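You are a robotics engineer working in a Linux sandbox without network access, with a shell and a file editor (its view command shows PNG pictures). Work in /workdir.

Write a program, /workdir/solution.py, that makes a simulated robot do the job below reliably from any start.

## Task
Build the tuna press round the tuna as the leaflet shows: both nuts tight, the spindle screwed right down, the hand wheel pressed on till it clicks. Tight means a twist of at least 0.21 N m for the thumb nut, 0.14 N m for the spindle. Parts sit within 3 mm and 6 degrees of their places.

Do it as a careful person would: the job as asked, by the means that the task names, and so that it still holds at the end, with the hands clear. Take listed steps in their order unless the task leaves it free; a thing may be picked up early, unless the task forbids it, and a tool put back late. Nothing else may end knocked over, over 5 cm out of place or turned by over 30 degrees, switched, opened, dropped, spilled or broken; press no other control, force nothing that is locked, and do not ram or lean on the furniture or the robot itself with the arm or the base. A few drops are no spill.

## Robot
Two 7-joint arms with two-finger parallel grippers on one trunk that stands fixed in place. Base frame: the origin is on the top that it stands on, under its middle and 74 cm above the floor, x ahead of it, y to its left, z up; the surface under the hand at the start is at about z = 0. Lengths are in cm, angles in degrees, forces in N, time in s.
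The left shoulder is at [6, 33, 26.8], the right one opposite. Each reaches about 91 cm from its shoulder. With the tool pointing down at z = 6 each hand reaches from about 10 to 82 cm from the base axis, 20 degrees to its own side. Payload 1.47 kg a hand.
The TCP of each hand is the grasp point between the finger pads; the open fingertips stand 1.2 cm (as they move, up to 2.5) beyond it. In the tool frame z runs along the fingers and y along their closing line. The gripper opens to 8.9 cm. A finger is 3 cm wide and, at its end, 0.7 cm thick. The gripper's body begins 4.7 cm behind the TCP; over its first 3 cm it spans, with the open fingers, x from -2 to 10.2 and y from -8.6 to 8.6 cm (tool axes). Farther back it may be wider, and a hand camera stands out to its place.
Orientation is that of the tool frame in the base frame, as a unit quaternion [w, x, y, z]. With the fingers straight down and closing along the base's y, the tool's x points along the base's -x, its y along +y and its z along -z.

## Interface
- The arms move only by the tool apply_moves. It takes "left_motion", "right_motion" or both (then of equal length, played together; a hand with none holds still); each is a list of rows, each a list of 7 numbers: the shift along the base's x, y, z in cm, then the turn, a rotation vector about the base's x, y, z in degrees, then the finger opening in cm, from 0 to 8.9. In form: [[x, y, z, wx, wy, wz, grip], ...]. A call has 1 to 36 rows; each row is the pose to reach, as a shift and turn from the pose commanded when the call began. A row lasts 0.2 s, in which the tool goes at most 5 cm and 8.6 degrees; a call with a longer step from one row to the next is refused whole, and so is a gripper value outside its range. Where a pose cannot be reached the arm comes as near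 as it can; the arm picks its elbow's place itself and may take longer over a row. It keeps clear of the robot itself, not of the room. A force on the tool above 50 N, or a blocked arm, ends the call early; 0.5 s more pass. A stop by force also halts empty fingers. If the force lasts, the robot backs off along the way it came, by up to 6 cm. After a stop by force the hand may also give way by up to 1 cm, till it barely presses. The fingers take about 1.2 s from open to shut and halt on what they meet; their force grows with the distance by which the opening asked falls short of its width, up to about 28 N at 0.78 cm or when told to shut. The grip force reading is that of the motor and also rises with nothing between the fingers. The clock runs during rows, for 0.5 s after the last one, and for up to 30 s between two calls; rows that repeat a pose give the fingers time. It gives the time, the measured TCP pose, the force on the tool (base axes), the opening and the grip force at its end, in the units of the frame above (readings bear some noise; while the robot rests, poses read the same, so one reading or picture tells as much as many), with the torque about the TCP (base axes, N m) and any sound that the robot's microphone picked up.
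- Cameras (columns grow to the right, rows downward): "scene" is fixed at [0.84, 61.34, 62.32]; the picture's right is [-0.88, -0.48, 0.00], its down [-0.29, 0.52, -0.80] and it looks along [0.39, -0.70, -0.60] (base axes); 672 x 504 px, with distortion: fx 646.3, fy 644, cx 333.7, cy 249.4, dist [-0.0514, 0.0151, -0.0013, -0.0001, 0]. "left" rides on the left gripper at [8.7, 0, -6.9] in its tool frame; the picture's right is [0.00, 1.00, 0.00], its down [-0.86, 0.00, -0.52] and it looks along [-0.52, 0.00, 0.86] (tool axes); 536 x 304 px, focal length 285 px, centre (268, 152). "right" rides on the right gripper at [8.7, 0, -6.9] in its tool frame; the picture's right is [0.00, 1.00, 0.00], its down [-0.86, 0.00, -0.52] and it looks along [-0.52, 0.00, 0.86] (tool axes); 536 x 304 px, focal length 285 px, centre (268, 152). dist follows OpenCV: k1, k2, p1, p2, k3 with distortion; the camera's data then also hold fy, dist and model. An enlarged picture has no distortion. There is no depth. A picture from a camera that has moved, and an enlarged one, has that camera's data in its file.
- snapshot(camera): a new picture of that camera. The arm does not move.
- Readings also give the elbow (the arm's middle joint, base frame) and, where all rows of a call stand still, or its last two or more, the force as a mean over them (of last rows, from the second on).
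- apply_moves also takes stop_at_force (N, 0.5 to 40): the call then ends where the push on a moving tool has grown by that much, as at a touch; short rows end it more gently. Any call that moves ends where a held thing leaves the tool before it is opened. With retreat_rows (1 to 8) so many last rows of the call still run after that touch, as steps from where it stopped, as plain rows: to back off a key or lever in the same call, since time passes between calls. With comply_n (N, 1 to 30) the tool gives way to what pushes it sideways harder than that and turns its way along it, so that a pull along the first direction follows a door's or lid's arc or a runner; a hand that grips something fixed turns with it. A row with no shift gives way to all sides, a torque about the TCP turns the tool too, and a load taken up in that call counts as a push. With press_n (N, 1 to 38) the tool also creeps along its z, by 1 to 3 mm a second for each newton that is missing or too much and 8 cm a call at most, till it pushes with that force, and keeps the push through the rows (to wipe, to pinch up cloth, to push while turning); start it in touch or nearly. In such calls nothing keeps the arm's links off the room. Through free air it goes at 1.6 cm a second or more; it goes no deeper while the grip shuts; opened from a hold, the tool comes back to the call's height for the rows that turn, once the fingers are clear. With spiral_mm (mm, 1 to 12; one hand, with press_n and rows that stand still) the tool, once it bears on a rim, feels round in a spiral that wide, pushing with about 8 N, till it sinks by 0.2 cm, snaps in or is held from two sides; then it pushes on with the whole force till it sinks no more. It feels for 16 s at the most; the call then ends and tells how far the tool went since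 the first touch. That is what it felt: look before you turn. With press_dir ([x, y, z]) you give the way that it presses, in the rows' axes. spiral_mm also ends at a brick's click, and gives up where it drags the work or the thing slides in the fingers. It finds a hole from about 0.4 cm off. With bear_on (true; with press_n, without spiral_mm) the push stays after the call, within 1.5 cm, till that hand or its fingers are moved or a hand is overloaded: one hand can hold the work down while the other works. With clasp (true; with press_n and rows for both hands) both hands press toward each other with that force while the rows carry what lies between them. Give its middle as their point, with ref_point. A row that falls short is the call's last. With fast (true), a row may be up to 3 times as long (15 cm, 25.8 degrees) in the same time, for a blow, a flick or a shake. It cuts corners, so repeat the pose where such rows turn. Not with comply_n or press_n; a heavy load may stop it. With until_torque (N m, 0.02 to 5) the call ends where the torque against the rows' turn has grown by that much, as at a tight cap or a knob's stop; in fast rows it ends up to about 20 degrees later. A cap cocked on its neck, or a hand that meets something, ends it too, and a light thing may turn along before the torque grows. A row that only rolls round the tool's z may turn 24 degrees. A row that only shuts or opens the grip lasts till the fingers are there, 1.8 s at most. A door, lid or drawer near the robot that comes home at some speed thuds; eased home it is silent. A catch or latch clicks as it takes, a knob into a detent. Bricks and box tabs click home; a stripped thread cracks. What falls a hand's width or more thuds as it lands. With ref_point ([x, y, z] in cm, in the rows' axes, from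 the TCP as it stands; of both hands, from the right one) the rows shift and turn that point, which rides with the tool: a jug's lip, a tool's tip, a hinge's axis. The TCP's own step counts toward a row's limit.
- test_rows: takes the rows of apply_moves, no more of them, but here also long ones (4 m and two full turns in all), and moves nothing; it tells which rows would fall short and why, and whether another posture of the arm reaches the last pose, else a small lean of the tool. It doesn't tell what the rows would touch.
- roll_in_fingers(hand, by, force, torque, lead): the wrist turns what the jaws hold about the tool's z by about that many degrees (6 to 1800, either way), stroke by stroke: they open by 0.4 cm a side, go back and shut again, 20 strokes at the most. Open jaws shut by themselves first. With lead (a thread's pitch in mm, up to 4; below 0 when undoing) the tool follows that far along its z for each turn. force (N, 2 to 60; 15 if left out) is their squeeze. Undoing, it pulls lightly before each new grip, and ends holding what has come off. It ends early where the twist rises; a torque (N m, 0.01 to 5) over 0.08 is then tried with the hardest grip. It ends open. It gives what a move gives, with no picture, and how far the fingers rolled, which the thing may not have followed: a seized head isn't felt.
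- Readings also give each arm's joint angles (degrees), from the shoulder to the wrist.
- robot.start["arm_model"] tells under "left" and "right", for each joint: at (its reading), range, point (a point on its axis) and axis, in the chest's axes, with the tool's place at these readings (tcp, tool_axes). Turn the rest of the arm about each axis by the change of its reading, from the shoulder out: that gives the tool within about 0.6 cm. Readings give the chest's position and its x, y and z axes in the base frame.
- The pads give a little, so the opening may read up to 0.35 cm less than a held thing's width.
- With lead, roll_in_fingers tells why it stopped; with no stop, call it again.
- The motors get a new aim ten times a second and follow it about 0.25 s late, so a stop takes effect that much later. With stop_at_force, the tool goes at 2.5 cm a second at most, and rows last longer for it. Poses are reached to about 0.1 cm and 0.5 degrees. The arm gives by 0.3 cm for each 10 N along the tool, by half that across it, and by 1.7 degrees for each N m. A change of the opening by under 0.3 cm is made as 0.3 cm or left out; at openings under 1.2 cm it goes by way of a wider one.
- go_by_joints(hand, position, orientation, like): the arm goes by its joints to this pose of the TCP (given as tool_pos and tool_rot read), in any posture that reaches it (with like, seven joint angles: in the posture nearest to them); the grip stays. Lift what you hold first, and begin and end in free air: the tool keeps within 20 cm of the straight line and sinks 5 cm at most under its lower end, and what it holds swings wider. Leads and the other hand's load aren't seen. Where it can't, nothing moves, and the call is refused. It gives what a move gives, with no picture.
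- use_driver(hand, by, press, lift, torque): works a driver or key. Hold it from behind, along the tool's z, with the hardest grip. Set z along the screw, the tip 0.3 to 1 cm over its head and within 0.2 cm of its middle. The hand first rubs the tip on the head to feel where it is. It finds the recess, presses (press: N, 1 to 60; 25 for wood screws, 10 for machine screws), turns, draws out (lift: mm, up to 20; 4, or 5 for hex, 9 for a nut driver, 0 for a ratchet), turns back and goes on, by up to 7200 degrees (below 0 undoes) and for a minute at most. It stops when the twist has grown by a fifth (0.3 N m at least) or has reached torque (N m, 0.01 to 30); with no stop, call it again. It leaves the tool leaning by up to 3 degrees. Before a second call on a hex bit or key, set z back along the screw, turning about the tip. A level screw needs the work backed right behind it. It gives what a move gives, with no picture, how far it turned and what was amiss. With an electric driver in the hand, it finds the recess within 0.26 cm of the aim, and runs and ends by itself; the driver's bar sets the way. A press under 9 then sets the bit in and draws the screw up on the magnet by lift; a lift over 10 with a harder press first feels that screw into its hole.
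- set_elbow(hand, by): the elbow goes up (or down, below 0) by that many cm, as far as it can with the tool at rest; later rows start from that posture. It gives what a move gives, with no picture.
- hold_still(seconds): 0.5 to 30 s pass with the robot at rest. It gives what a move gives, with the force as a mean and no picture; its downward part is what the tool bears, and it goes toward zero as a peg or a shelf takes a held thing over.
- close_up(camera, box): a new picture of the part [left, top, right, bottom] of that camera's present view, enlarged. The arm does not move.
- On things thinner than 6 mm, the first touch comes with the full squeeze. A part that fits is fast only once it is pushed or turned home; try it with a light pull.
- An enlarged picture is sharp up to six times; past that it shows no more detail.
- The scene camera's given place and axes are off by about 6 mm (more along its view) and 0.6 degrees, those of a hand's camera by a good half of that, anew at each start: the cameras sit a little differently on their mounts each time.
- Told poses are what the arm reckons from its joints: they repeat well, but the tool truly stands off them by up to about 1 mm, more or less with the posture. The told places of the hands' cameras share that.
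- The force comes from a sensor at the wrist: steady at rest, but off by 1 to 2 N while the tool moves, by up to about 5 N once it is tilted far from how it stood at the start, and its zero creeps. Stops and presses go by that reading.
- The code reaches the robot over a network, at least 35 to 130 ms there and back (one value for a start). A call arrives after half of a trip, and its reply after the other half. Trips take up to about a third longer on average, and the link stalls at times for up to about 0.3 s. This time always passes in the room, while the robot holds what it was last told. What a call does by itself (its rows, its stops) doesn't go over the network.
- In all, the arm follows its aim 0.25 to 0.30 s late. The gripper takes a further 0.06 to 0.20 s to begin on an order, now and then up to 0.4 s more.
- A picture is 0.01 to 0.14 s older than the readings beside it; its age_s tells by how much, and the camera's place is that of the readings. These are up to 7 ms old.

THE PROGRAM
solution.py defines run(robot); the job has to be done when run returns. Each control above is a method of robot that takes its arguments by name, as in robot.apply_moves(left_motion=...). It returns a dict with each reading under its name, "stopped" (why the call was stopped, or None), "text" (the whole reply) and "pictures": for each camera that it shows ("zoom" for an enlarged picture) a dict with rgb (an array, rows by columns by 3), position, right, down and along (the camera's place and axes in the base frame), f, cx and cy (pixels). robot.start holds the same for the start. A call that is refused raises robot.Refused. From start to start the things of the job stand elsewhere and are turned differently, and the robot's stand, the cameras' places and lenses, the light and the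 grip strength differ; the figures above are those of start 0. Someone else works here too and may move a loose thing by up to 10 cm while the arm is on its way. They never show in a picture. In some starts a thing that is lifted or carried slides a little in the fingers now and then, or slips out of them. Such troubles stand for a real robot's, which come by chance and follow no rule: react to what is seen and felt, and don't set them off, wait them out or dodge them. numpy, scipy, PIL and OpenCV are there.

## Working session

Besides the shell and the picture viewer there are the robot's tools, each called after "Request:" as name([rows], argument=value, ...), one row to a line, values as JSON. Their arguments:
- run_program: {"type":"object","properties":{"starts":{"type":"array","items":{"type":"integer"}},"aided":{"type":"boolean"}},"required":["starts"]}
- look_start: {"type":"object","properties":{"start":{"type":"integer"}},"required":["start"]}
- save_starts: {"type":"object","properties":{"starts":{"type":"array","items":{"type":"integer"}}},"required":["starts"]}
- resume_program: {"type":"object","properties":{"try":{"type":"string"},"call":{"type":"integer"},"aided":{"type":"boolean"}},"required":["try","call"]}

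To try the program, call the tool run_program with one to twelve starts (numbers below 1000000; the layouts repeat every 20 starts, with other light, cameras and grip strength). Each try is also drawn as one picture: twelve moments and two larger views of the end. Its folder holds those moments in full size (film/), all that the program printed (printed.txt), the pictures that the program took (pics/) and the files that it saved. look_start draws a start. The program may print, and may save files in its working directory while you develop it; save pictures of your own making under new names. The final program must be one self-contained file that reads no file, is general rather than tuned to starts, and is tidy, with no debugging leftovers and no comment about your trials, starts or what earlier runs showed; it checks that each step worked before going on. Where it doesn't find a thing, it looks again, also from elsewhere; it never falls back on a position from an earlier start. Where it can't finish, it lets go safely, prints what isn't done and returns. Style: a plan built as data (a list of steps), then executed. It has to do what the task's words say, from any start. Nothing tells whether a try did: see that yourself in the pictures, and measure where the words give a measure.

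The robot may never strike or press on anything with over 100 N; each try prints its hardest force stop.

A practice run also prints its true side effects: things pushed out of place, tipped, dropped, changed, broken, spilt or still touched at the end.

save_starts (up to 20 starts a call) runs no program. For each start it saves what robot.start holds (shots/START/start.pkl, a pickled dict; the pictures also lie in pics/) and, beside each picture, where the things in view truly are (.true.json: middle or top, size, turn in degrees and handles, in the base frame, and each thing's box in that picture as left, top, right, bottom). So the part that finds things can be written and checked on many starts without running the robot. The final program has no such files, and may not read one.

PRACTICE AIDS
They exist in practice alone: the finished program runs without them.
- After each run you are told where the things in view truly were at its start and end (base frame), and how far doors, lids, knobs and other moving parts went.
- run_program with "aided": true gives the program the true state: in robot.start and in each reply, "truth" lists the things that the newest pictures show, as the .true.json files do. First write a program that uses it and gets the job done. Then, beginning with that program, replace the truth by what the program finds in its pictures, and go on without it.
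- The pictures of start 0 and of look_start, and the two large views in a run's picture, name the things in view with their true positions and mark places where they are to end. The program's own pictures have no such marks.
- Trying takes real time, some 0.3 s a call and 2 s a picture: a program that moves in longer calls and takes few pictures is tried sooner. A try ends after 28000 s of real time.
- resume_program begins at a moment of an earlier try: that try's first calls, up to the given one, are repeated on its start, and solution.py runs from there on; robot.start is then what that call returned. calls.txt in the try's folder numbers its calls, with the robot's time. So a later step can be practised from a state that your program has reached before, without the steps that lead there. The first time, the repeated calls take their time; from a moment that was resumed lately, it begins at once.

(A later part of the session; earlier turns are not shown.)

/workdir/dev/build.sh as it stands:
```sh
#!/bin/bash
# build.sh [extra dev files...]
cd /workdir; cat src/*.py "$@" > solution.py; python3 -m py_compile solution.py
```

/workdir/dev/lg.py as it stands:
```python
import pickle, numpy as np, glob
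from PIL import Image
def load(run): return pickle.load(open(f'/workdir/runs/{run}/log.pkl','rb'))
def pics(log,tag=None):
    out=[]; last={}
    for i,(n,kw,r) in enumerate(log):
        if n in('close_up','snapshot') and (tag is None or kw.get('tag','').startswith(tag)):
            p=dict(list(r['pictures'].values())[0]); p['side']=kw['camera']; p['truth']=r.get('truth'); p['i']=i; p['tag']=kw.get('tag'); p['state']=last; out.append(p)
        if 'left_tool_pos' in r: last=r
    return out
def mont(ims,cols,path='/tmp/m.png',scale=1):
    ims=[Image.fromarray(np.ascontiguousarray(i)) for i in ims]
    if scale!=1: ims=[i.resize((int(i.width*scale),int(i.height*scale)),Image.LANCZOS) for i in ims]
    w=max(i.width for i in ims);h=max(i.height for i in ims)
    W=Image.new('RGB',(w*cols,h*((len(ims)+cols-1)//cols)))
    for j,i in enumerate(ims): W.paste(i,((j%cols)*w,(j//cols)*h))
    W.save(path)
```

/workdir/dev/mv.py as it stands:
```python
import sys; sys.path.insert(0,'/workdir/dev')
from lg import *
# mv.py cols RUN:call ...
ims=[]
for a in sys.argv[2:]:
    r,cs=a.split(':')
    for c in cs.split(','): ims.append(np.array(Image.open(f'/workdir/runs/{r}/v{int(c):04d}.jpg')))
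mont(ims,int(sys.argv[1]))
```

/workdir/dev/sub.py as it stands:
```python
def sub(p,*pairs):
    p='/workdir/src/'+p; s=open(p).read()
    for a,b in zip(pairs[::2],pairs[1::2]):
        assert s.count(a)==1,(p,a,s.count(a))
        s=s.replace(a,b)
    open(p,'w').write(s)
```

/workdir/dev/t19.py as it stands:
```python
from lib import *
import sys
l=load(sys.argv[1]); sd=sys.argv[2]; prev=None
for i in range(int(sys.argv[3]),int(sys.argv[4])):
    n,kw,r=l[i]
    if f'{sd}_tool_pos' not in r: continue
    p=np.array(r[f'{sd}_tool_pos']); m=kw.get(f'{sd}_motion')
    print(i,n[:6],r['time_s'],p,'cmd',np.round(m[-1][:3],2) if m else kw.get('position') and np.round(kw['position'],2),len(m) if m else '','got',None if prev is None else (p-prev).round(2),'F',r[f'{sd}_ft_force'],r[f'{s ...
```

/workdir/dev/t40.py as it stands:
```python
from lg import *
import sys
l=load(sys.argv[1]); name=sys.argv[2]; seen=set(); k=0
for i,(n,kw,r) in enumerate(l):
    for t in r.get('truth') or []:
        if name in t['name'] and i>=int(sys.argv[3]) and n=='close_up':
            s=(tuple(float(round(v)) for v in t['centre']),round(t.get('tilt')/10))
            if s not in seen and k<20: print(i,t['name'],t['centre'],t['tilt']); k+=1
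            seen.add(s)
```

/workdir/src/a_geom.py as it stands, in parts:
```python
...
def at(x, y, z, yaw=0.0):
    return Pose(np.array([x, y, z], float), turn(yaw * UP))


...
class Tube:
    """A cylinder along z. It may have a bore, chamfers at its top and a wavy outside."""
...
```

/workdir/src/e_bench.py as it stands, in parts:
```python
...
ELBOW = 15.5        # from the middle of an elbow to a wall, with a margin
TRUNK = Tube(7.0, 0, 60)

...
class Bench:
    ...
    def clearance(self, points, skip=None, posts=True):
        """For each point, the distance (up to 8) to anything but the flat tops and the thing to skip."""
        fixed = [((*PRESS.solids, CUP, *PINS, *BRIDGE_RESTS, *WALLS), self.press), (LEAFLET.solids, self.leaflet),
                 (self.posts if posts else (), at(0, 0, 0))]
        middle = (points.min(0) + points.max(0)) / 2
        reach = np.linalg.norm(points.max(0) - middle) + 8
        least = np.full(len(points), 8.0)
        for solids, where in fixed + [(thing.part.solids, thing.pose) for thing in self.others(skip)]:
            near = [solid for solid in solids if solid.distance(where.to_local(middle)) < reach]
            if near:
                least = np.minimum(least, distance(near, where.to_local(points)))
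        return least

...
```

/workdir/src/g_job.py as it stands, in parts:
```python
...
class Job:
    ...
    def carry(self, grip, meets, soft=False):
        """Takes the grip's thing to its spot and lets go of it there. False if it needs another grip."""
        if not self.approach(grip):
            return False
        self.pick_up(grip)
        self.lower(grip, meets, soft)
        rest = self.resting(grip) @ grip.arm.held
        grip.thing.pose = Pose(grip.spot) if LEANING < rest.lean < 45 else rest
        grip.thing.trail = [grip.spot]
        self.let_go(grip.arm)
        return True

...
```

```bash
cd /workdir/dev && cat > e1.py <<'E'
from sub import sub
sub('g_job.py','''        grip.thing.trail = [grip.spot]
''','')
sub('e_bench.py','(self.posts if posts else (), at(0, 0, 0))]','(self.posts if posts else (TRUNK,), at(0, 0, 0))]','TRUNK = Tube(7.0, 0, 60)','TRUNK = Tube(6.0, 0, 60)')
E
python3 e1.py; (OMP_NUM_THREADS=1 timeout 560 python3 t16.py 0 > /tmp/a.txt 2>&1 & OMP_NUM_THREADS=1 timeout 560 python3 t16.py 1 > /tmp/b.txt 2>&1; wait; cat /tmp/a.txt /tmp/b.txt | cut -c1-220)
```

```text
0 *spind:Rt50[0.6] 2s
2 *sleev:Lt-11@[14. 22.] *spind:R[0.2]w4.8@[14.  4.] *spind:Rt50 3s
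4 *nut:Lt12@[14.  6.] *spind:Lw2.9@[14. 14.] *spind:Lt50 5s
6 *sleev:Lt-16@[14. 26.] plung:Lt-12 *nut:Rt-12>0.5@[ 14. -10.] *spind:R[0.7]w1.0@[ 14. -10.] *spind:Lt-35[0.4] 5s
8 plung:Lt-12 2s
10 *spind:Rt50[0.1] 2s
12 plung:Rt-24[0.3] *spind:Rw1.2@[ 14. -10.] *spind:Lt42 5s
14 plung:Lt-12 *nut:Rt50 *nut:Rt50[0.7] *spind:Rt50 3s
16 *spind:Rt50 2s
18 *spind:Rt-35[0.6] 2s
1 *sleev:Lt-23@[14. 28.] *nut:Rt-12@[  2. -34.] 4s
3 *sleev:Lt-20@[14. 24.] plung:Rt-12 *nut:Rt-24[0.5]@[14.  2.] *spind:Rt-35[1.0] 4s
5 plung:Lt-12 2s
7 *sleev:Lt16@[14. 20.] *nut:Rt-12@[  2. -34.] *spind:Rt-35 3s
9 *nut:Rt-12>0.5@[14.  2.] *nut:Rt-12@[  2. -34.] *spind:R[0.7]w2.9@[14.  2.] *spind:Rt-35[0.3] 6s
11 block:Lt-24[0.8]>0.1 *nut:Rt-12@[14.  4.] *spind:Rt50[0.3] 3s
13 *spind:L[0.7]w2.9@[14. -8.] *spind:Lt50 4s
15 plung:Rt-24[0.4] *spind:Lw4.8@[ 14. -10.] *spind:Lt50 6s
17 plung:Rt-12 *spind:Rw4.8@[ 14. -10.] *spind:Rt42 5s
19 plung:Lt-24 *nut:Rt-12>0.5@[ 14. -10.] *spind:Rt50 4s
```

```bash
cd /workdir && dev/build.sh dev/logger.py dev/dropper.py && echo ok
```

```text
ok
```

Request:
run_program(starts=[65,68,73,66,67,69,71,72,74,75,77,78], aided=true)

```text
start 65: the program ran to its end; ended at 1890 s after 1024 calls; force stops 0; side effects: none; picture: runs/025_start65/film.png
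truly, at the start (base frame, cm): drip dish middle [30.0, 22.0, 2.2], turned -90.0 degrees; drain block middle [29.3, 31.2, 2.3], turned 88.0 degrees; cake of tuna middle [40.8, 17.7, 2.7], turned -170.0 degrees; perforated sleeve middle [41.3, 26.1, 4.4], turned 9.0 degrees; plunger middle [20.4, -27.6, 2.9], turned -170.0 degrees; bridge bar middle [42.5, -23.5, 3.3], turned -90.0 degrees; spacer tube middle [35.0, -23.0, 5.9], turned -90.0 degrees; spacer tube middle [35.0, -29.0, 5.9], turned -90.0 degrees; thumb nut middle [19.3, -20.8, 2.0], turned 70.0 degrees; thumb nut middle [30.5, -30.7, 2.0], turned 70.0 degrees; spindle middle [35.0, -15.0, 3.6], turned -90.0 degrees; hand wheel middle [40.6, 4.1, 2.1], turned 135.0 degrees; press plinth middle [26.0, 2.0, 8.5], turned -90.0 degrees; press parts board middle [31.0, 2.0, 1.4], turned -90.0 degrees; tuna press leaflet middle [57.9, 1.3, 13.3], turned -91.0 degrees
truly, at the end (base frame, cm): drip dish middle [26.1, 2.0, 5.2], turned -68.0 degrees; drain block middle [26.0, 2.1, 5.7], turned 80.0 degrees; cake of tuna middle [26.0, 2.1, 8.2], turned 119.0 degrees; perforated sleeve middle [26.1, 2.0, 7.8], turned -58.0 degrees; plunger middle [26.0, 2.0, 11.4], turned 172.0 degrees; bridge bar middle [26.0, 2.0, 14.4], turned -90.0 degrees; spacer tube middle [26.1, 10.0, 8.8], turned 4.0 degrees; spacer tube middle [26.0, -6.0, 8.9], turned -68.0 degrees; thumb nut middle [15.2, -23.6, 1.5], turned -148.0 degrees; thumb nut middle [26.0, 10.0, 15.4], turned -175.0 degrees; spindle middle [35.0, -15.0, 3.6], turned -90.0 degrees; hand wheel middle [40.6, 4.1, 2.1], turned 135.0 degrees
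 133 TROUBLE DROP tuna
 227 TROUBLE DROP plunger
 291 TROUBLE DROP spacer
 492 TROUBLE DROP thumb nut
 561 TROUBLE neither hand gets at the thumb nut
 627 TROUBLE neither hand gets at the thumb nut
 693 TROUBLE neither hand gets at the thumb nut
 759 TROUBLE neither hand gets at the thumb nut
 825 TROUBLE neither hand gets at the thumb nut
 891 TROUBLE neither hand gets at the thumb nut
 957 TROUBLE neither hand gets at the thumb nut
Stopped because the thumb nut is not to be seen. Not built in: thumb nut, spindle, hand wheel
real s 2857 calls 1025

start 68: the program ran to its end; ended at 1526 s after 739 calls; force stops 0; side effects: none; picture: runs/025_start68/film.png
truly, at the start (base frame, cm): drip dish middle [33.2, 10.9, 2.2], turned -88.0 degrees; drain block middle [54.1, 25.2, 1.1], turned -28.0 degrees; cake of tuna middle [48.5, 13.0, 2.7], turned 90.0 degrees; perforated sleeve middle [45.0, 22.0, 4.4], turned -90.0 degrees; bridge bar middle [47.5, -33.5, 3.3], turned -90.0 degrees; spacer tube middle [40.0, -33.0, 5.9], turned -90.0 degrees; spacer tube middle [40.0, -39.0, 5.9], turned -90.0 degrees; thumb nut middle [35.3, -38.0, 2.0], turned -118.0 degrees; thumb nut middle [36.6, -43.8, 2.0], turned -73.0 degrees; spindle middle [40.0, -25.0, 3.6], turned -90.0 degrees; hand wheel middle [44.6, -5.4, 2.1], turned -25.0 degrees; press plinth middle [31.0, -8.0, 8.5], turned -90.0 degrees; press parts board middle [36.0, -8.0, 1.4], turned -90.0 degrees; tuna press leaflet middle [63.0, -8.0, 13.3], turned -90.0 degrees
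truly, at the end (base frame, cm): drip dish middle [31.0, -8.0, 5.2], turned -65.0 degrees; drain block middle [31.1, -8.0, 5.7], turned 9.0 degrees; cake of tuna middle [31.0, -8.0, 8.2], turned 23.0 degrees; perforated sleeve middle [31.1, -8.0, 7.8], turned -158.0 degrees; plunger middle [15.1, -33.4, 1.7], turned -52.0 degrees; bridge bar middle [47.5, -33.5, 3.3], turned -90.0 degrees; spacer tube middle [40.0, -33.0, 5.9], turned -90.0 degrees; spacer tube middle [40.0, -39.0, 5.9], turned -90.0 degrees; thumb nut middle [35.3, -38.0, 2.0], turned -118.0 degrees; thumb nut middle [36.6, -43.8, 2.0], turned -73.0 degrees; spindle middle [40.0, -25.0, 3.6], turned -90.0 degrees; hand wheel middle [44.6, -5.4, 2.1], turned -25.0 degrees
 187 TROUBLE DROP plunger
 264 TROUBLE the plunger is not where it was
 342 TROUBLE the plunger is not where it was
 419 TROUBLE the plunger is not where it was
 491 TROUBLE neither hand gets at the plunger
 560 TROUBLE neither hand gets at the plunger
 647 TROUBLE the plunger is not where it was
Stopped because the plunger could not be built in (out of attempts). Not built in: plunger, spacer, spacer, bridge, thumb nut, thumb nut, spindle, hand wheel
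real s 2356 calls 740

start 73: the program ran to its end; ended at 1859 s after 821 calls; force stops 0; side effects: none; picture: runs/025_start73/film.png
truly, at the start (base frame, cm): drip dish middle [30.0, 22.0, 2.2], turned -90.0 degrees; drain block middle [30.4, 33.0, 2.3], turned -148.0 degrees; cake of tuna middle [42.9, 16.4, 2.7], turned 88.0 degrees; perforated sleeve middle [49.4, 29.1, 3.2], turned 140.0 degrees; plunger middle [20.1, -15.4, 2.9], turned -83.0 degrees; bridge bar middle [42.5, -23.5, 3.3], turned -90.0 degrees; spacer tube middle [35.0, -23.0, 5.9], turned -90.0 degrees; spacer tube middle [35.0, -29.0, 5.9], turned -90.0 degrees; thumb nut middle [24.0, -23.8, 2.0], turned -55.0 degrees; thumb nut middle [25.4, -29.0, 2.0], turned -172.0 degrees; spindle middle [30.8, -13.0, 2.7], turned -48.0 degrees; hand wheel middle [41.9, 8.2, 2.1], turned -83.0 degrees; press plinth middle [26.0, 2.0, 8.5], turned -90.0 degrees; tuna press leaflet middle [58.0, 2.0, 13.3], turned -90.0 degrees; press parts board middle [31.0, 2.0, 1.4], turned -90.0 degrees
truly, at the end (base frame, cm): drip dish middle [26.1, 2.0, 5.2], turned -67.0 degrees; drain block middle [26.2, 2.0, 5.7], turned 145.0 degrees; cake of tuna middle [26.1, 2.0, 8.2], turned 32.0 degrees; perforated sleeve middle [26.2, 2.0, 7.8], turned -102.0 degrees; plunger middle [26.2, 2.0, 11.4], turned -56.0 degrees; bridge bar middle [26.0, 2.0, 14.4], turned -90.0 degrees; spacer tube middle [26.0, 10.1, 8.8], turned -68.0 degrees; spacer tube middle [26.1, -6.0, 8.8], turned -26.0 degrees; thumb nut middle [26.0, 10.0, 15.4], turned -139.0 degrees; thumb nut middle [26.0, -6.0, 15.4], turned 167.0 degrees; spindle middle [26.0, 2.0, 15.5], turned 58.0 degrees; hand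 wheel middle [26.0, 2.0, 17.6], turned -89.0 degrees
 133 TROUBLE DROP tuna
 202 TROUBLE DROP sleeve
 331 TROUBLE DROP plunger
 362 TROUBLE the plunger is not where it was
 446 TROUBLE DROP spacer
 597 TROUBLE DROP thumb nut
 663 TROUBLE the thumb nut slipped out of the fingers
The press is built.
real s 3409 calls 821

start 66: the program ran to its end; ended at 528 s after 301 calls; force stops 0; side effects: none; picture: runs/025_start66/film.png
truly, at the start (base frame, cm): drip dish middle [28.8, 17.6, 2.2], turned -18.0 degrees; drain block middle [37.8, 30.8, 2.3], turned -105.0 degrees; cake of tuna middle [44.0, 19.0, 2.7], turned 73.0 degrees; perforated sleeve middle [47.9, 31.2, 3.9], turned 82.0 degrees; plunger middle [17.4, -20.9, 2.9], turned -112.0 degrees; bridge bar middle [42.5, -28.5, 3.3], turned -90.0 degrees; spacer tube middle [35.0, -28.0, 5.9], turned -90.0 degrees; spacer tube middle [35.0, -34.0, 5.9], turned -90.0 degrees; thumb nut middle [23.6, -28.0, 2.0], turned 19.0 degrees; thumb nut middle [24.4, -37.8, 2.0], turned -166.0 degrees; spindle middle [36.6, -23.2, 2.7], turned 24.0 degrees; hand wheel middle [40.9, 2.6, 2.1], turned 84.0 degrees; tuna press leaflet middle [58.2, -3.2, 13.3], turned -90.0 degrees; press plinth middle [26.0, -3.0, 8.5], turned -90.0 degrees; press parts board middle [31.0, -3.0, 1.4], turned -90.0 degrees
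truly, at the end (base frame, cm): drip dish middle [26.0, -3.0, 5.2], turned 4.0 degrees; drain block middle [30.7, 27.0, 3.9], turned -157.0 degrees; cake of tuna middle [44.0, 19.0, 2.7], turned 73.0 degrees; perforated sleeve middle [47.9, 31.2, 3.9], turned 82.0 degrees; plunger middle [17.4, -20.9, 2.9], turned -112.0 degrees; bridge bar middle [42.5, -28.5, 3.3], turned -90.0 degrees; spacer tube middle [35.0, -28.0, 5.9], turned -90.0 degrees; spacer tube middle [35.0, -34.0, 5.9], turned -90.0 degrees; thumb nut middle [23.6, -28.0, 2.0], turned 19.0 degrees; thumb nut middle [24.4, -37.8, 2.0], turned -166.0 degrees; spindle middle [36.5, -23.0, 2.7], turned 111.0 degrees; hand wheel middle [40.9, 2.6, 2.1], turned 84.0 degrees
 101 TROUBLE the drain block is not where it was
 143 TROUBLE DROP drain block
Stopped because the drain block could not be built in (out of attempts). Not built in: drain block, tuna, sleeve, plunger, spacer, spacer, bridge, thumb nut, thumb nut, spindle, hand wheel
real s 763 calls 302

start 67: the program ran to its end; ended at 1534 s after 719 calls; force stops 0; side effects: none; picture: runs/025_start67/film.png
truly, at the start (base frame, cm): drip dish middle [35.0, 12.0, 2.2], turned -90.0 degrees; drain block middle [47.1, 0.2, 2.3], turned -95.0 degrees; cake of tuna middle [47.1, 8.9, 2.7], turned 144.0 degrees; perforated sleeve middle [53.0, 20.1, 3.9], turned 12.0 degrees; plunger middle [42.6, -47.7, 2.9], turned -3.0 degrees; bridge bar middle [47.5, -33.5, 3.3], turned -90.0 degrees; spacer tube middle [40.0, -33.0, 5.9], turned -90.0 degrees; spacer tube middle [40.0, -39.0, 5.9], turned -90.0 degrees; thumb nut middle [32.6, -37.4, 2.0], turned 171.0 degrees; thumb nut middle [24.8, -39.4, 2.0], turned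 -57.0 degrees; spindle middle [35.4, -28.4, 2.7], turned -174.0 degrees; hand wheel middle [45.2, -17.7, 2.1], turned 176.0 degrees; tuna press leaflet middle [62.6, -6.9, 13.3], turned -90.0 degrees; press plinth middle [31.0, -8.0, 8.5], turned -90.0 degrees; press parts board middle [36.0, -8.0, 1.4], turned -90.0 degrees
truly, at the end (base frame, cm): drip dish middle [31.1, -8.0, 5.2], turned -67.0 degrees; drain block middle [31.2, -8.0, 5.7], turned -82.0 degrees; cake of tuna middle [31.2, -8.0, 8.2], turned 83.0 degrees; perforated sleeve middle [31.2, -8.0, 7.8], turned 34.0 degrees; plunger middle [31.2, -8.0, 11.4], turned -18.0 degrees; bridge bar middle [31.1, -8.0, 14.4], turned -90.0 degrees; spacer tube middle [31.1, 0.0, 8.8], turned -68.0 degrees; spacer tube middle [31.0, -16.0, 8.8], turned -68.0 degrees; thumb nut middle [31.1, 0.0, 15.4], turned -152.0 degrees; thumb nut middle [31.0, -16.0, 15.4], turned 121.0 degrees; spindle middle [31.1, -8.0, 15.5], turned -92.0 degrees; hand wheel middle [31.1, -8.0, 17.6], turned 137.0 degrees
 111 TROUBLE DROP drain block
 175 TROUBLE DROP tuna
 291 TROUBLE DROP plunger
 427 TROUBLE DROP thumb nut
 494 TROUBLE DROP thumb nut
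 661 TROUBLE DROP hand wheel
The press is built.
real s 2879 calls 720

start 69: the program ran to its end; ended at 1612 s after 748 calls; force stops 0; side effects: none; picture: runs/025_start69/film.png
truly, at the start (base frame, cm): drip dish middle [33.6, 11.7, 2.2], turned -76.0 degrees; drain block middle [37.7, 24.9, 2.3], turned -59.0 degrees; cake of tuna middle [47.5, 7.7, 2.7], turned 154.0 degrees; perforated sleeve middle [47.3, 25.5, 4.4], turned -77.0 degrees; plunger middle [30.1, -32.4, 2.9], turned 81.0 degrees; bridge bar middle [47.5, -33.5, 3.3], turned -90.0 degrees; spacer tube middle [40.0, -33.0, 5.9], turned -90.0 degrees; spacer tube middle [40.0, -39.0, 5.9], turned -90.0 degrees; thumb nut middle [23.7, -37.9, 2.0], turned 146.0 degrees; thumb nut middle [24.4, -45.4, 2.0], turned -36.0 degrees; spindle middle [40.6, -22.3, 2.7], turned -42.0 degrees; hand wheel middle [47.3, -15.6, 2.1], turned -47.0 degrees; press plinth middle [31.0, -8.0, 8.5], turned -90.0 degrees; press parts board middle [36.0, -8.0, 1.4], turned -90.0 degrees; tuna press leaflet middle [63.0, -8.0, 13.3], turned -90.0 degrees
truly, at the end (base frame, cm): drip dish middle [30.9, -8.1, 5.2], turned -53.0 degrees; drain block middle [30.9, -8.1, 5.7], turned -157.0 degrees; cake of tuna middle [30.9, -8.1, 8.2], turned 86.0 degrees; perforated sleeve middle [30.9, -8.1, 7.8], turned -143.0 degrees; plunger middle [30.9, -8.1, 11.4], turned 70.0 degrees; bridge bar middle [31.0, -8.0, 14.4], turned -90.0 degrees; spacer tube middle [31.0, 0.0, 8.8], turned -68.0 degrees; spacer tube middle [31.0, -16.0, 8.8], turned 136.0 degrees; thumb nut middle [31.0, -16.0, 15.4], turned 67.0 degrees; thumb nut middle [31.0, 0.0, 15.4], turned 32.0 degrees; spindle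 middle [31.0, -8.0, 15.5], turned -122.0 degrees; hand wheel middle [31.0, -8.0, 17.6], turned -135.0 degrees
 153 TROUBLE the sleeve is not where it was
 220 TROUBLE DROP plunger
 312 TROUBLE DROP spacer
 498 TROUBLE DROP thumb nut
 690 TROUBLE DROP hand wheel
The press is built.
real s 3165 calls 749

start 71: the program crashed; ended at 1752 s after 780 calls; force stops 0; side effects: press dish was dropped, not set down; press spindle was dropped, not set down; press nut0 was dropped, not set down; press basket was dropped, not set down; picture: runs/025_start71/film.png
truly, at the start (base frame, cm): drip dish middle [34.8, 23.5, 2.2], turned 86.0 degrees; drain block middle [54.0, 22.9, 1.1], turned -174.0 degrees; cake of tuna middle [48.5, 12.1, 2.7], turned 116.0 degrees; perforated sleeve middle [45.0, 27.0, 4.4], turned -90.0 degrees; plunger middle [25.6, -19.1, 2.9], turned 35.0 degrees; bridge bar middle [47.5, -28.5, 3.3], turned -90.0 degrees; spacer tube middle [40.0, -28.0, 5.9], turned -90.0 degrees; spacer tube middle [40.0, -34.0, 5.9], turned -90.0 degrees; thumb nut middle [29.8, -26.0, 2.0], turned -170.0 degrees; spindle middle [34.6, -19.0, 2.7], turned 90.0 degrees; hand wheel middle [46.2, -9.4, 2.1], turned -125.0 degrees; press plinth middle [31.0, -3.0, 8.5], turned -90.0 degrees; press parts board middle [36.0, -3.0, 1.4], turned -90.0 degrees; tuna press leaflet middle [63.0, -3.0, 13.3], turned -90.0 degrees
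truly, at the end (base frame, cm): drip dish middle [31.1, -3.1, 5.2], turned -9.0 degrees; drain block middle [31.1, -3.0, 5.7], turned 58.0 degrees; cake of tuna middle [31.1, -3.1, 8.2], turned 34.0 degrees; perforated sleeve middle [31.2, -3.0, 7.8], turned -156.0 degrees; plunger middle [31.1, -3.0, 11.4], turned 58.0 degrees; bridge bar middle [31.1, -3.0, 14.4], turned -90.0 degrees; spacer tube middle [31.0, -11.0, 8.8], turned -68.0 degrees; thumb nut middle [31.0, 5.0, 15.4], turned -68.0 degrees; thumb nut middle [31.0, -11.0, 15.4], turned -12.0 degrees; spindle middle [34.7, -32.1, 3.1], turned -108.0 degrees; hand wheel middle [46.2, -9.4, 2.1], turned -125.0 degrees; press plinth middle [31.0, -3.0, 8.5], turned -90.0 degrees; press parts board middle [36.0, -3.0, 1.4], turned -90.0 degrees; tuna press leaflet middle [63.0, -3.0, 13.3], turned -90.0 degrees
pindle
 595 TROUBLE the spindle is not where it was
 627 TROUBLE the spindle is not where it was
 658 TROUBLE the spindle is not where it was
 690 TROUBLE the spindle is not where it was
 722 TROUBLE the spindle is not where it was
 777 TROUBLE the spindle is not where it was
real s 3166 calls 781
Traceback (most recent call last):
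  File "solution.py", line 1689, in run
    try: _run(lg)
         ~~~~^^^^
  File "solution.py", line 1639, in run
    job.carry_out(step)
    ~~~~~~~~~~~~~^^^^^^
  File "solution.py", line 1609, in carry_out
    self.advance(step, thing)
    ~~~~~~~~~~~~^^^^^^^^^^^^^
  File "solution.py", line 1566, in advance
    return self.search(thing)
           ~~~~~~~~~~~^^^^^^^
  File "solution.py", line 1275, in search
    self.bench.update(views, least)
    ~~~~~~~~~~~~~~~~~^^^^^^^^^^^^^^
  File "solution.py", line 905, in update
    score = best_match(views, thing.part, [thing.pose], grid([0, 0], 0.4, 0.2), 0.15)[0] if thing.pose else 0.0
            ~~~~~~~~~~^^^^^^^^^^^^^^^^^^^^^^^^^^^^^^^^^^^^^^^^^^^^^^^^^^^^^^^^^^^^^^^
  File "solution.py", line 499, in best_match
    scores = np.array([pooled([view.likeness(part, pose, shifts, blur) for view in views]) for pose in poses])
                       ~~~~~~^^^^^^^^^^^^^^^^^^^^^^^^^^^^^^^^^^^^^^^^^^^^^^^^^^^^^^^^^^^^^
  File "solution.py", line 493, in pooled
    scores, shares = np.moveaxis(np.array(results), 1, 0)
                     ~~~~~~~~~~~^^^^^^^^^^^^^^^^^^^^^^^^^
numpy.exceptions.AxisError: source: axis 1 is out of bounds for array of dimension 1

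start 72: the program ran to its end; ended at 2084 s after 941 calls; force stops 0; side effects: none; picture: runs/025_start72/film.png
truly, at the start (base frame, cm): drip dish middle [30.0, 22.0, 2.2], turned -90.0 degrees; drain block middle [49.8, 30.7, 1.1], turned -55.0 degrees; cake of tuna middle [41.8, 23.9, 2.7], turned 11.0 degrees; perforated sleeve middle [39.6, 36.2, 4.4], turned 170.0 degrees; plunger middle [18.4, -33.1, 2.9], turned 170.0 degrees; bridge bar middle [42.5, -23.5, 3.3], turned -90.0 degrees; spacer tube middle [35.0, -23.0, 5.9], turned -90.0 degrees; spacer tube middle [35.0, -29.0, 5.9], turned -90.0 degrees; thumb nut middle [26.4, -28.9, 2.0], turned 125.0 degrees; thumb nut middle [29.7, -34.0, 2.0], turned 178.0 degrees; spindle middle [33.4, -18.6, 2.7], turned -171.0 degrees; hand wheel middle [37.4, 0.9, 2.1], turned -173.0 degrees; tuna press leaflet middle [58.0, 2.0, 13.3], turned -90.0 degrees; press plinth middle [26.0, 2.0, 8.5], turned -90.0 degrees; press parts board middle [31.0, 2.0, 1.4], turned -90.0 degrees
truly, at the end (base frame, cm): drip dish middle [26.0, 2.1, 5.2], turned -67.0 degrees; drain block middle [26.0, 2.1, 5.7], turned -149.0 degrees; cake of tuna middle [26.1, 2.1, 8.2], turned -56.0 degrees; perforated sleeve middle [26.1, 2.0, 7.8], turned 102.0 degrees; plunger middle [26.2, 2.0, 11.4], turned -48.0 degrees; bridge bar middle [42.5, -23.5, 3.3], turned -90.0 degrees; spacer tube middle [34.5, -25.0, 2.2], turned 37.0 degrees; spacer tube middle [35.0, -29.0, 5.9], turned -90.0 degrees; thumb nut middle [26.4, -28.9, 2.0], turned 125.0 degrees; thumb nut middle [29.7, -34.0, 2.0], turned 178.0 degrees; spindle middle [33.4, -18.3, 2.7], turned 99.0 degrees; hand wheel middle [37.4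, 0.9, 2.1], turned -173.0 degrees
 109 TROUBLE DROP drain block
 250 TROUBLE DROP spacer
 300 TROUBLE neither hand gets at the spacer
 346 TROUBLE neither hand gets at the spacer
 412 TROUBLE neither hand gets at the spacer
 478 TROUBLE neither hand gets at the spacer
 544 TROUBLE neither hand gets at the spacer
 610 TROUBLE neither hand gets at the spacer
 676 TROUBLE neither hand gets at the spacer
 742 TROUBLE neither hand gets at the spacer
 808 TROUBLE neither hand gets at the spacer
 874 TROUBLE neither hand gets at the spacer
 940 TROUBLE neither hand gets at the spacer
Stopped because the spacer could not be built in (neither hand gets at the spacer). Not built in: spacer, spacer, bridge, thumb nut, thumb nut, spindle, hand wheel
real s 3643 calls 942

start 74: the program ran to its end; ended at 2307 s after 1128 calls; force stops 0; side effects: press spindle was dropped, not set down; press dish was dropped, not set down; press nut0 was dropped, not set down; press nut1 was dropped, not set down; press bridge was dropped, not set down; picture: runs/025_start74/film.png
truly, at the start (base frame, cm): drip dish middle [30.0, 22.0, 2.2], turned -90.0 degrees; drain block middle [29.0, 34.0, 2.3], turned -90.0 degrees; cake of tuna middle [42.8, 24.1, 2.7], turned -50.0 degrees; perforated sleeve middle [45.9, 34.2, 4.4], turned 21.0 degrees; plunger middle [19.4, -24.8, 2.9], turned 176.0 degrees; bridge bar middle [42.5, -23.5, 3.3], turned -90.0 degrees; spacer tube middle [35.0, -23.0, 5.9], turned -90.0 degrees; spacer tube middle [35.0, -29.0, 5.9], turned -90.0 degrees; thumb nut middle [29.3, -26.1, 2.0], turned -10.0 degrees; spindle middle [33.0, -18.5, 2.7], turned 92.0 degrees; hand wheel middle [41.3, -4.0, 2.1], turned -131.0 degrees; tuna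 press leaflet middle [58.2, -0.5, 13.3], turned -90.0 degrees; press parts board middle [31.0, 2.0, 1.4], turned -90.0 degrees; press plinth middle [26.0, 2.0, 8.5], turned -90.0 degrees
truly, at the end (base frame, cm): drip dish middle [26.0, 2.1, 5.2], turned -64.0 degrees; cake of tuna middle [26.1, 2.0, 8.2], turned -114.0 degrees; perforated sleeve middle [26.0, 2.0, 7.8], turned -134.0 degrees; plunger middle [26.0, 2.0, 11.4], turned -142.0 degrees; bridge bar middle [26.0, 2.1, 14.4], turned -90.0 degrees; spacer tube middle [26.0, 10.1, 8.8], turned -68.0 degrees; spacer tube middle [26.0, -5.9, 8.8], turned -68.0 degrees; thumb nut middle [26.0, 10.0, 15.4], turned 157.0 degrees; thumb nut middle [26.0, -6.0, 15.4], turned 112.0 degrees; spindle middle [25.6, 1.1, 16.5], turned -126.0 degrees; hand wheel middle [41.3, -4.0, 2.1], turned -131.0 degrees
  84 TROUBLE DROP drip dish
 172 TROUBLE DROP tuna
 328 TROUBLE DROP plunger
 440 TROUBLE DROP bridge
 502 TROUBLE DROP thumb nut
 667 TROUBLE DROP thumb nut
 783 TROUBLE DROP spindle
 839 TROUBLE the spindle is not where it was
 943 TROUBLE the spindle does not come tight
 981 TROUBLE the spindle is not where it was
1013 TROUBLE the spindle is not where it was
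1039 TROUBLE neither hand gets at the spindle
1067 TROUBLE the spindle is not where it was
1099 TROUBLE the spindle is not where it was
Stopped because the spindle could not be built in (out of attempts). Not built in: spindle, hand wheel
real s 3901 calls 1128

start 75: the program ran to its end; ended at 2075 s after 871 calls; force stops 0; side effects: none; picture: runs/025_start75/film.png
truly, at the start (base frame, cm): drip dish middle [30.0, 22.0, 2.2], turned -90.0 degrees; drain block middle [33.5, 36.7, 2.3], turned 115.0 degrees; cake of tuna middle [41.2, 17.2, 2.7], turned -143.0 degrees; perforated sleeve middle [44.8, 35.4, 4.4], turned -3.0 degrees; plunger middle [18.2, -30.0, 2.9], turned 24.0 degrees; bridge bar middle [42.5, -23.5, 3.3], turned -90.0 degrees; spacer tube middle [35.0, -23.0, 5.9], turned -90.0 degrees; spacer tube middle [35.0, -29.0, 5.9], turned -90.0 degrees; thumb nut middle [27.0, -24.0, 2.0], turned -90.0 degrees; thumb nut middle [29.4, -31.0, 2.0], turned 169.0 degrees; spindle middle [32.1, -17.3, 2.7], turned -46.0 degrees; hand wheel middle [39.5, 7.3, 2.1], turned -2.0 degrees; press plinth middle [26.0, 2.0, 8.5], turned -90.0 degrees; tuna press leaflet middle [57.9, 3.7, 13.3], turned -89.0 degrees; press parts board middle [31.0, 2.0, 1.4], turned -90.0 degrees
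truly, at the end (base frame, cm): drip dish middle [26.0, 2.0, 5.2], turned -67.0 degrees; drain block middle [26.1, 2.0, 5.7], turned 47.0 degrees; cake of tuna middle [26.1, 2.0, 8.2], turned 148.0 degrees; perforated sleeve middle [26.1, 2.0, 7.8], turned -70.0 degrees; plunger middle [26.0, 2.0, 11.4], turned 152.0 degrees; bridge bar middle [26.0, 2.0, 14.4], turned -90.0 degrees; spacer tube middle [26.0, 10.0, 8.8], turned -68.0 degrees; spacer tube middle [25.9, -6.0, 8.8], turned -68.0 degrees; thumb nut middle [26.0, -6.0, 15.4], turned -143.0 degrees; thumb nut middle [26.0, 10.0, 15.4], turned -116.0 degrees; spindle middle [45.2, -21.4, 2.7], turned -124.0 degrees; hand wheel middle [39.5, 7.3, 2.1], turned -2.0 degrees
 285 TROUBLE DROP thumb nut
 381 TROUBLE DROP spindle
 436 TROUBLE the spindle is not where it was
 469 TROUBLE the spindle is not where it was
 517 TROUBLE neither hand gets at the spindle
 563 TROUBLE neither hand gets at the spindle
 635 TROUBLE the spindle is not where it was
 720 TROUBLE the fingers did not get the spindle
 795 TROUBLE the spindle is not where it was
Stopped because the spindle could not be built in (out of attempts). Not built in: spindle, hand wheel
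real s 4021 calls 872

start 77: the program ran to its end; ended at 1481 s after 652 calls; force stops 0; side effects: none; picture: runs/025_start77/film.png
truly, at the start (base frame, cm): drip dish middle [35.0, 7.0, 2.2], turned -90.0 degrees; drain block middle [54.7, 15.5, 1.1], turned -135.0 degrees; cake of tuna middle [48.3, 2.8, 2.7], turned 44.0 degrees; perforated sleeve middle [37.5, 20.4, 4.4], turned -102.0 degrees; bridge bar middle [47.5, -38.5, 3.3], turned -90.0 degrees; spacer tube middle [40.0, -38.0, 5.9], turned -90.0 degrees; spacer tube middle [40.0, -44.0, 5.9], turned -90.0 degrees; thumb nut middle [34.8, -40.0, 2.0], turned 100.0 degrees; spindle middle [40.5, -26.8, 2.7], turned -176.0 degrees; hand wheel middle [46.3, -6.6, 2.1], turned -175.0 degrees; tuna press leaflet middle [63.0, -13.0, 13.3], turned -90.0 degrees; press parts board middle [36.0, -13.0, 1.4], turned -90.0 degrees; press plinth middle [31.0, -13.0, 8.5], turned -90.0 degrees
truly, at the end (base frame, cm): drip dish middle [31.1, -13.0, 5.2], turned -67.0 degrees; drain block middle [31.0, -13.0, 5.7], turned 113.0 degrees; cake of tuna middle [31.0, -12.9, 8.2], turned 82.0 degrees; perforated sleeve middle [31.0, -13.0, 7.8], turned -78.0 degrees; plunger middle [31.1, -13.0, 11.4], turned 76.0 degrees; bridge bar middle [31.1, -13.0, 14.4], turned -90.0 degrees; spacer tube middle [31.1, -5.0, 8.8], turned -68.0 degrees; spacer tube middle [31.0, -21.0, 8.8], turned -73.0 degrees; thumb nut middle [31.0, -5.0, 15.4], turned 88.0 degrees; thumb nut middle [31.0, -21.0, 15.4], turned 15.0 degrees; spindle middle [31.1, -13.0, 15.6], turned 137.0 degrees; hand wheel middle [31.1, -13.0, 17.6], turned -180.0 degrees
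 135 TROUBLE DROP tuna
 195 TROUBLE the sleeve is not where it was
 305 TROUBLE DROP spacer
 396 TROUBLE DROP thumb nut
The press is built.
real s 2800 calls 653

start 78: the program ran to its end; ended at 2270 s after 1011 calls; force stops 0; side effects: none; picture: runs/025_start78/film.png
truly, at the start (base frame, cm): drip dish middle [35.1, 13.6, 2.2], turned -93.0 degrees; drain block middle [34.0, 24.0, 2.3], turned -90.0 degrees; cake of tuna middle [48.4, 12.1, 2.7], turned -89.0 degrees; perforated sleeve middle [48.3, 19.9, 4.4], turned 8.0 degrees; plunger middle [23.2, -28.2, 2.9], turned 44.0 degrees; bridge bar middle [47.5, -33.5, 3.3], turned -90.0 degrees; spacer tube middle [40.0, -33.0, 5.9], turned -90.0 degrees; spacer tube middle [40.0, -39.0, 5.9], turned -90.0 degrees; thumb nut middle [36.1, -33.5, 2.0], turned -98.0 degrees; thumb nut middle [29.8, -44.9, 2.0], turned 99.0 degrees; spindle middle [41.1, -18.8, 2.7], turned -153.0 degrees; hand wheel middle [45.3, -5.2, 2.1], turned 71.0 degrees; press plinth middle [31.0, -8.0, 8.5], turned -90.0 degrees; press parts board middle [36.0, -8.0, 1.4], turned -90.0 degrees; tuna press leaflet middle [62.7, -8.9, 13.3], turned -91.0 degrees
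truly, at the end (base frame, cm): drip dish middle [30.9, -8.0, 5.2], turned -69.0 degrees; drain block middle [31.0, -8.0, 5.7], turned -128.0 degrees; cake of tuna middle [30.9, -8.0, 8.2], turned -105.0 degrees; perforated sleeve middle [31.0, -8.0, 7.8], turned -57.0 degrees; plunger middle [30.9, -8.1, 11.4], turned 18.0 degrees; bridge bar middle [30.9, -8.0, 14.4], turned -90.0 degrees; spacer tube middle [30.9, 0.0, 8.8], turned -72.0 degrees; spacer tube middle [31.0, -16.0, 8.8], turned -67.0 degrees; thumb nut middle [31.0, 0.0, 15.4], turned 5.0 degrees; thumb nut middle [31.0, -16.0, 15.4], turned 159.0 degrees; spindle middle [52.4, -9.3, 1.7], turned 179.0 degrees; hand wheel middle [45.3, -5.2, 2.1], turned 71.0 degrees
  77 TROUBLE the drip dish is not where it was
 114 TROUBLE the drip dish slipped out of the fingers
 178 TROUBLE DROP drain block
 242 TROUBLE DROP tuna
 309 TROUBLE DROP sleeve
 375 TROUBLE DROP plunger
 566 TROUBLE DROP spindle
 599 TROUBLE the spindle is not where it was
 631 TROUBLE the spindle is not where it was
 685 TROUBLE the spindle is not where it was
 740 TROUBLE the spindle is not where it was
 795 TROUBLE the spindle is not where it was
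 872 TROUBLE neither hand gets at the spindle
1009 TROUBLE the spindle is not where it was
Stopped because the spindle could not be built in (the spindle is not where it was). Not built in: spindle, hand wheel
real s 3849 calls 1012
```

```bash
cd /workdir; f(){ echo "== $1"; awk -v a=$2 -v b=$3 '$1>=a && $1<=b' runs/025_start$1/dbg.txt | grep -v '  lower\|  over\|  roll\|gripped\|  push\|refused\|heard' | cut -c1-125 | head -$4; }; f 66 143 302 16; f 71 560 781 34; f 75 381 570 22; cd dev; python3 t40.py 025_start66 block 143 | head -5;  python3 t40.py 025_start71 spindle 560; python3 t40.py 025_start75 spindle 381
```

```text
== 66
 143 TROUBLE DROP drain block
 168 spot drain block 0.44 [30.75 27.06 3.83] 90.00 0.00
 191 spot drain block 0.45 [30.75 27.06 3.83] 90.00 0.00
 191 fetch drain block left tilt 58 width 5.30 yaw 110.00 to [6.04 19.99 1.20]
 197 look drain block 0.82 [30.67 26.99 3.83] 90.00 112.51
 197 fetch drain block left tilt 58 width 5.30 yaw -67.49 to [6.04 19.99 1.20]
 203 look drain block 0.77 [30.68 27.00 3.83] 90.00 -67.64
 203 fetch drain block left tilt 58 width 5.30 yaw 112.36 to [6.04 19.99 1.20]
 209 look drain block 0.83 [30.66 26.99 3.83] 90.00 112.73
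 209 fetch drain block left tilt 58 width 5.30 yaw -67.27 to [6.04 19.99 1.20]
 215 look drain block 0.77 [30.69 27.02 3.83] 90.00 -66.79
 215 fetch drain block left tilt 58 width 5.30 yaw 113.21 to [6.04 19.99 1.20]
 221 look drain block 0.83 [30.65 27.01 3.83] 90.00 112.74
 221 fetch drain block left tilt 58 width 5.30 yaw -67.26 to [6.04 19.99 1.20]
 227 look drain block 0.77 [30.70 27.01 3.83] 90.00 -66.86
 227 fetch drain block left tilt 58 width 5.30 yaw 113.14 to [6.04 19.99 1.20]
== 71
 561 DROP spindle -2.18
 562 TROUBLE DROP spindle
 589 spot spindle 0.43 [25.62 -7.09 5.67] 90.00 0.00
 589 fetch spindle left tilt 0.00 width 0.00 yaw 0.00 to [-13.51 -3.48 4.20]
 595 look spindle 0.00 [24.42 -8.29 5.67] 90.00 66.00
 595 TROUBLE the spindle is not where it was
 621 spot spindle 0.43 [25.62 -7.34 5.67] 90.00 0.00
 621 fetch spindle left tilt 0.00 width 0.00 yaw 0.00 to [-13.51 -4.73 4.20]
 627 look spindle 0.00 [24.42 -8.54 5.67] 90.00 -114.00
 627 TROUBLE the spindle is not where it was
 653 spot spindle 0.42 [26.12 -12.34 5.67] 90.00 0.00
 653 fetch spindle right tilt 50 width 3.00 yaw 110.00 to [9.00 -17.00 1.20]
 658 look spindle 0.21 [26.22 -13.04 5.67] 90.00 110.00
 658 TROUBLE the spindle is not where it was
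 684 spot spindle 0.39 [25.62 -5.84 5.67] 90.00 0.00
 684 fetch spindle left tilt 0.00 width 0.00 yaw 0.00 to [-13.51 -3.23 4.20]
 690 look spindle 0.00 [24.42 -7.04 5.67] 90.00 -114.00
 690 TROUBLE the spindle is not where it was
 716 spot spindle 0.38 [25.62 -8.59 5.67] 90.00 0.00
 716 fetch spindle left tilt 0.00 width 0.00 yaw 180.00 to [-13.51 -4.98 4.20]
 722 look spindle 0.23 [24.62 -8.19 5.67] 90.00 -94.00
 722 TROUBLE the spindle is not where it was
 748 spot spindle 0.34 [27.12 -12.84 5.67] 90.00 0.00
 771 spot spindle 0.34 [27.12 -12.84 5.67] 90.00 0.00
 771 fetch spindle left tilt -35 width 3.00 yaw 170.00 to [9.00 -17.00 1.20]
 777 look spindle 0.14 [28.32 -11.64 5.67] 90.00 170.00
 777 TROUBLE the spindle is not where it was
== 75
 381 TROUBLE DROP spindle
 407 spot spindle 0.35 [20.53 -6.99 5.67] 90.00 0.00
 430 spot spindle 0.35 [21.78 -7.74 5.67] 90.00 0.00
 430 fetch spindle left tilt -18 width 2.94 yaw 170.00 to [13.98 -8.04 1.20]
 436 look spindle 0.19 [20.78 -6.94 5.67] 90.00 166.00
 436 TROUBLE the spindle is not where it was
 463 spot spindle 0.38 [20.53 -6.99 5.67] 90.00 0.00
 463 fetch spindle left tilt -18 width 2.94 yaw -90.00 to [13.98 -8.04 1.20]
 469 look spindle 0.16 [20.83 -7.19 5.67] 90.00 -70.00
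 469 TROUBLE the spindle is not where it was
 494 spot spindle 0.35 [20.78 -2.74 5.67] 90.00 0.00
 517 spot spindle 0.35 [20.78 -2.74 5.67] 90.00 0.00
 517 TROUBLE neither hand gets at the spindle
 540 spot spindle 0.34 [20.53 -2.24 5.67] 90.00 0.00
 563 spot spindle 0.35 [20.78 -2.49 5.67] 90.00 0.00
 563 TROUBLE neither hand gets at the spindle
149 drain block [30.7, 27.0, 3.9] 90
569 spindle [34.7, -32.1, 3.1] 132
387 spindle [45.2, -21.4, 2.7] 90
```

```bash
cd /workdir; f(){ echo "== $1"; awk -v a=$2 -v b=$3 '$1>=a && $1<=b' runs/025_start$1/dbg.txt | grep -v '  lower\|  over\|  roll\|gripped\|  push\|refused\|heard' | cut -c1-125 | head -$4; }; f 74 783 990 26; f 78 566 800 14; f 68 187 500 18; f 65 492 562 5; f 72 250 346 6; tail -5 runs/025_start71/dbg.txt | cut -c1-200; cd dev; python3 t40.py 025_start74 spindle 783;  python3 t40.py 025_start78 spindle 566; python3 t40.py 025_start68 plunger 187; python3 t40.py 025_start65 nut 492|head -3; python3 t40.py 025_start72 spacer 250
```

```text
== 74
 783 TROUBLE DROP spindle
 810 spot spindle 0.37 [20.53 -6.98 5.67] 90.00 0.00
 833 spot spindle 0.37 [20.53 -6.98 5.67] 90.00 0.00
 833 fetch spindle left tilt -18 width 2.94 yaw -90.00 to [14.01 3.98 1.20]
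 839 look spindle 0.15 [20.83 -7.08 5.67] 90.00 -70.00
 839 TROUBLE the spindle is not where it was
 864 spot spindle 0.39 [30.78 -19.73 2.67] 90.00 0.00
 864 fetch spindle right tilt -35 width 3.00 yaw 10.00 to [9.00 -17.00 1.20]
 869 look spindle 0.30 [30.68 -19.69 2.67] 90.00 11.03
 880 in hand spindle 0.29 0.18 [0.09 -0.16 0.13]
 886 in hand spindle 0.25 0.22 [-0.04 0.07 -0.06]
 921 fetch spindle right tilt 0 width 3.00 yaw 162.50 to [-0.01 0.06 14.75]
 927 look spindle 0.43 [35.06 -15.29 3.60] 0.00 110.00
 937 in hand spindle 0.21 0.10 [0.00 0.00 0.42]
 943 TROUBLE the spindle does not come tight
 952 on press spindle 0.21 [-0.45 -0.30 -1.43]
 975 spot spindle 0.39 [22.03 -7.73 5.67] 90.00 0.00
 975 fetch spindle left tilt 0 width 1.00 yaw 170.00 to [14.01 3.98 1.20]
 981 look spindle 0.14 [21.43 -7.03 5.67] 90.00 166.00
 981 TROUBLE the spindle is not where it was
== 78
 566 TROUBLE DROP spindle
 593 spot spindle 0.40 [25.47 -12.17 5.67] 90.00 0.00
 593 fetch spindle left tilt 0.00 width 0.00 yaw 0.00 to [-13.51 -4.72 4.20]
 599 look spindle 0.00 [24.27 -13.37 5.67] 90.00 -114.00
 599 TROUBLE the spindle is not where it was
 625 spot spindle 0.39 [25.47 -12.17 5.67] 90.00 0.00
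 625 fetch spindle left tilt 0.00 width 0.00 yaw 0.00 to [-13.51 -3.72 4.20]
 631 look spindle 0.00 [24.27 -13.37 5.67] 90.00 66.00
 631 TROUBLE the spindle is not where it was
 657 spot spindle 0.37 [25.72 -17.42 5.67] 90.00 0.00
 680 spot spindle 0.36 [25.72 -17.42 5.67] 90.00 0.00
 680 fetch spindle right tilt 50 width 3.00 yaw 110.00 to [9.00 -17.00 1.20]
 685 look spindle 0.23 [25.82 -18.02 5.67] 90.00 106.00
 685 TROUBLE the spindle is not where it was
== 68
 187 TROUBLE DROP plunger
 213 spot plunger 0.21 [34.80 -15.97 5.89] 123.00 0.00
 236 spot plunger 0.19 [35.30 -15.97 5.90] 0.00 0.00
 259 spot plunger 0.17 [34.80 -16.22 5.90] 0.00 0.00
 259 fetch plunger right tilt 0 width 1.80 yaw -7.50 to [-0.01 -0.00 9.70]
 264 look plunger 0.21 [35.90 -15.82 5.90] 0.00 90.00
 264 TROUBLE the plunger is not where it was
 290 spot plunger 0.22 [34.80 -15.72 5.89] 123.00 0.00
 313 spot plunger 0.19 [35.55 -15.97 5.89] 123.00 0.00
 336 spot plunger 0.17 [9.05 -4.72 1.69] 123.00 0.00
 336 fetch plunger left tilt 42 width 5.26 yaw 170.00 to [-2.00 20.00 1.20]
 342 look plunger 0.06 [9.25 -5.32 1.69] 123.00 162.00
 342 TROUBLE the plunger is not where it was
 368 spot plunger 0.20 [34.80 -15.97 5.89] 123.00 0.00
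 391 spot plunger 0.19 [35.55 -15.97 5.89] 123.00 0.00
 414 spot plunger 0.17 [33.30 -15.97 5.90] 0.00 0.00
 414 fetch plunger right tilt -12 width 1.80 yaw -22.50 to [-0.01 -0.00 9.70]
 419 look plunger 0.22 [34.00 -16.27 5.90] 0.00 90.00
== 65
 492 TROUBLE DROP thumb nut
 518 spot thumb nut 0.29 [15.47 -23.50 0.75] 0.00 0.00
 541 spot thumb nut 0.29 [15.47 -23.50 0.75] 0.00 0.00
 561 spot thumb nut 0.28 [15.47 -23.50 0.75] 0.00 0.00
 561 TROUBLE neither hand gets at the thumb nut
== 72
 250 TROUBLE DROP spacer
 277 spot spacer 0.39 [9.45 -43.46 1.00] 90.00 0.00
 300 spot spacer 0.41 [34.45 -25.21 2.20] 90.00 0.00
 300 TROUBLE neither hand gets at the spacer
 323 spot spacer 0.40 [9.45 -43.46 1.00] 90.00 0.00
 346 spot spacer 0.40 [9.45 -43.46 1.00] 90.00 0.00
 748 spot spindle 0.34 [27.12 -12.84 5.67] 90.00 0.00
 771 spot spindle 0.34 [27.12 -12.84 5.67] 90.00 0.00
 771 fetch spindle left tilt -35 width 3.00 yaw 170.00 to [9.00 -17.00 1.20]
 777 look spindle 0.14 [28.32 -11.64 5.67] 90.00 170.00
 777 TROUBLE the spindle is not where it was
790 spindle [30.5, -19.9, 3.1] 132
880 spindle [35.2, -15.3, 7.4] 43
886 spindle [35.3, -15.2, 4.4] 46
927 spindle [35.6, -16.3, 3.5] 26
937 spindle [26.6, 1.3, 20.3] 32
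949 spindle [25.6, 1.1, 16.5] 51
573 spindle [52.5, -9.2, 2.0] 100
956 spindle [52.4, -9.3, 1.7] 89
207 plunger [15.1, -33.4, 1.7] 124
498 thumb nut [15.2, -23.6, 1.5] 141
498 thumb nut [26.0, 10.0, 15.4] 0
257 spacer tube [34.5, -25.0, 2.2] 90
257 spacer tube [35.0, -29.0, 5.9] 0
```

```bash
cd /workdir/dev; python3 t19.py 025_start71 left 771 781 | cut -c1-230; grep -c refused ../runs/025_start*/dbg.txt | tr '\n' ' '; python3 mv.py 3 025_start66:197,203 025_start74:869,927 025_start71:777,595
```

```text
772 apply_ 1738.7 [36.01 39.93 35.98] cmd [0. 0. 0.] 1 got None F [-0.6, 0.4, 0.6] 4.56 
773 go_by_ 1742.0 [36.01 39.93 35.98] cmd [ 46.19 -46.06  44.  ]  got [0. 0. 0.] F [-0.4, 0.4, 0.5] 4.56 
774 go_by_ 1744.8 [ 22.09 -12.01  17.63] cmd [ 22.22 -11.98  17.68]  got [-13.92 -51.94 -18.35] F [-0.4, 0.4, 1.5] 4.56 
775 apply_ 1745.8 [ 22.17 -12.    12.96] cmd [ 0.    0.   -4.74] 2 got [ 0.08  0.01 -4.67] F [-0.3, 0.7, 0.5] 4.56 
776 hold_s 1746.9 [ 22.17 -11.94  12.94] cmd None  got [ 0.    0.06 -0.02] F [-0.2, 0.6, 0.5] 4.56 
778 apply_ 1748.7 [ 22.17 -11.95  12.93] cmd [0. 0. 0.] 1 got [ 0.   -0.01 -0.01] F [-0.1, 0.6, 0.8] 4.56 
779 apply_ 1750.1 [ 19.94 -11.56  16.19] cmd [-2.26  0.4   3.28] 4 got [-2.23  0.39  3.26] F [0.1, 0.5, 0.9] 4.56 
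780 apply_ 1751.7 [ 19.95 -11.57  16.17] cmd [0. 0. 0.] 1 got [ 0.01 -0.01 -0.02] F [0.0, 0.5, 0.9] 8.83 
../runs/025_start65/dbg.txt:0 ../runs/025_start66/dbg.txt:0 ../runs/025_start67/dbg.txt:0 ../runs/025_start68/dbg.txt:0 ../runs/025_start69/dbg.txt:0 ../runs/025_start71/dbg.txt:0 ../runs/025_start72/dbg.txt:0 ../runs/025_start73/dbg.txt:1 ../runs/025_start74/dbg.txt:1 ../runs/025_start75/dbg.txt:0 ../runs/025_start77/dbg.txt:0 ../runs/025_start78/dbg.txt:0 
```

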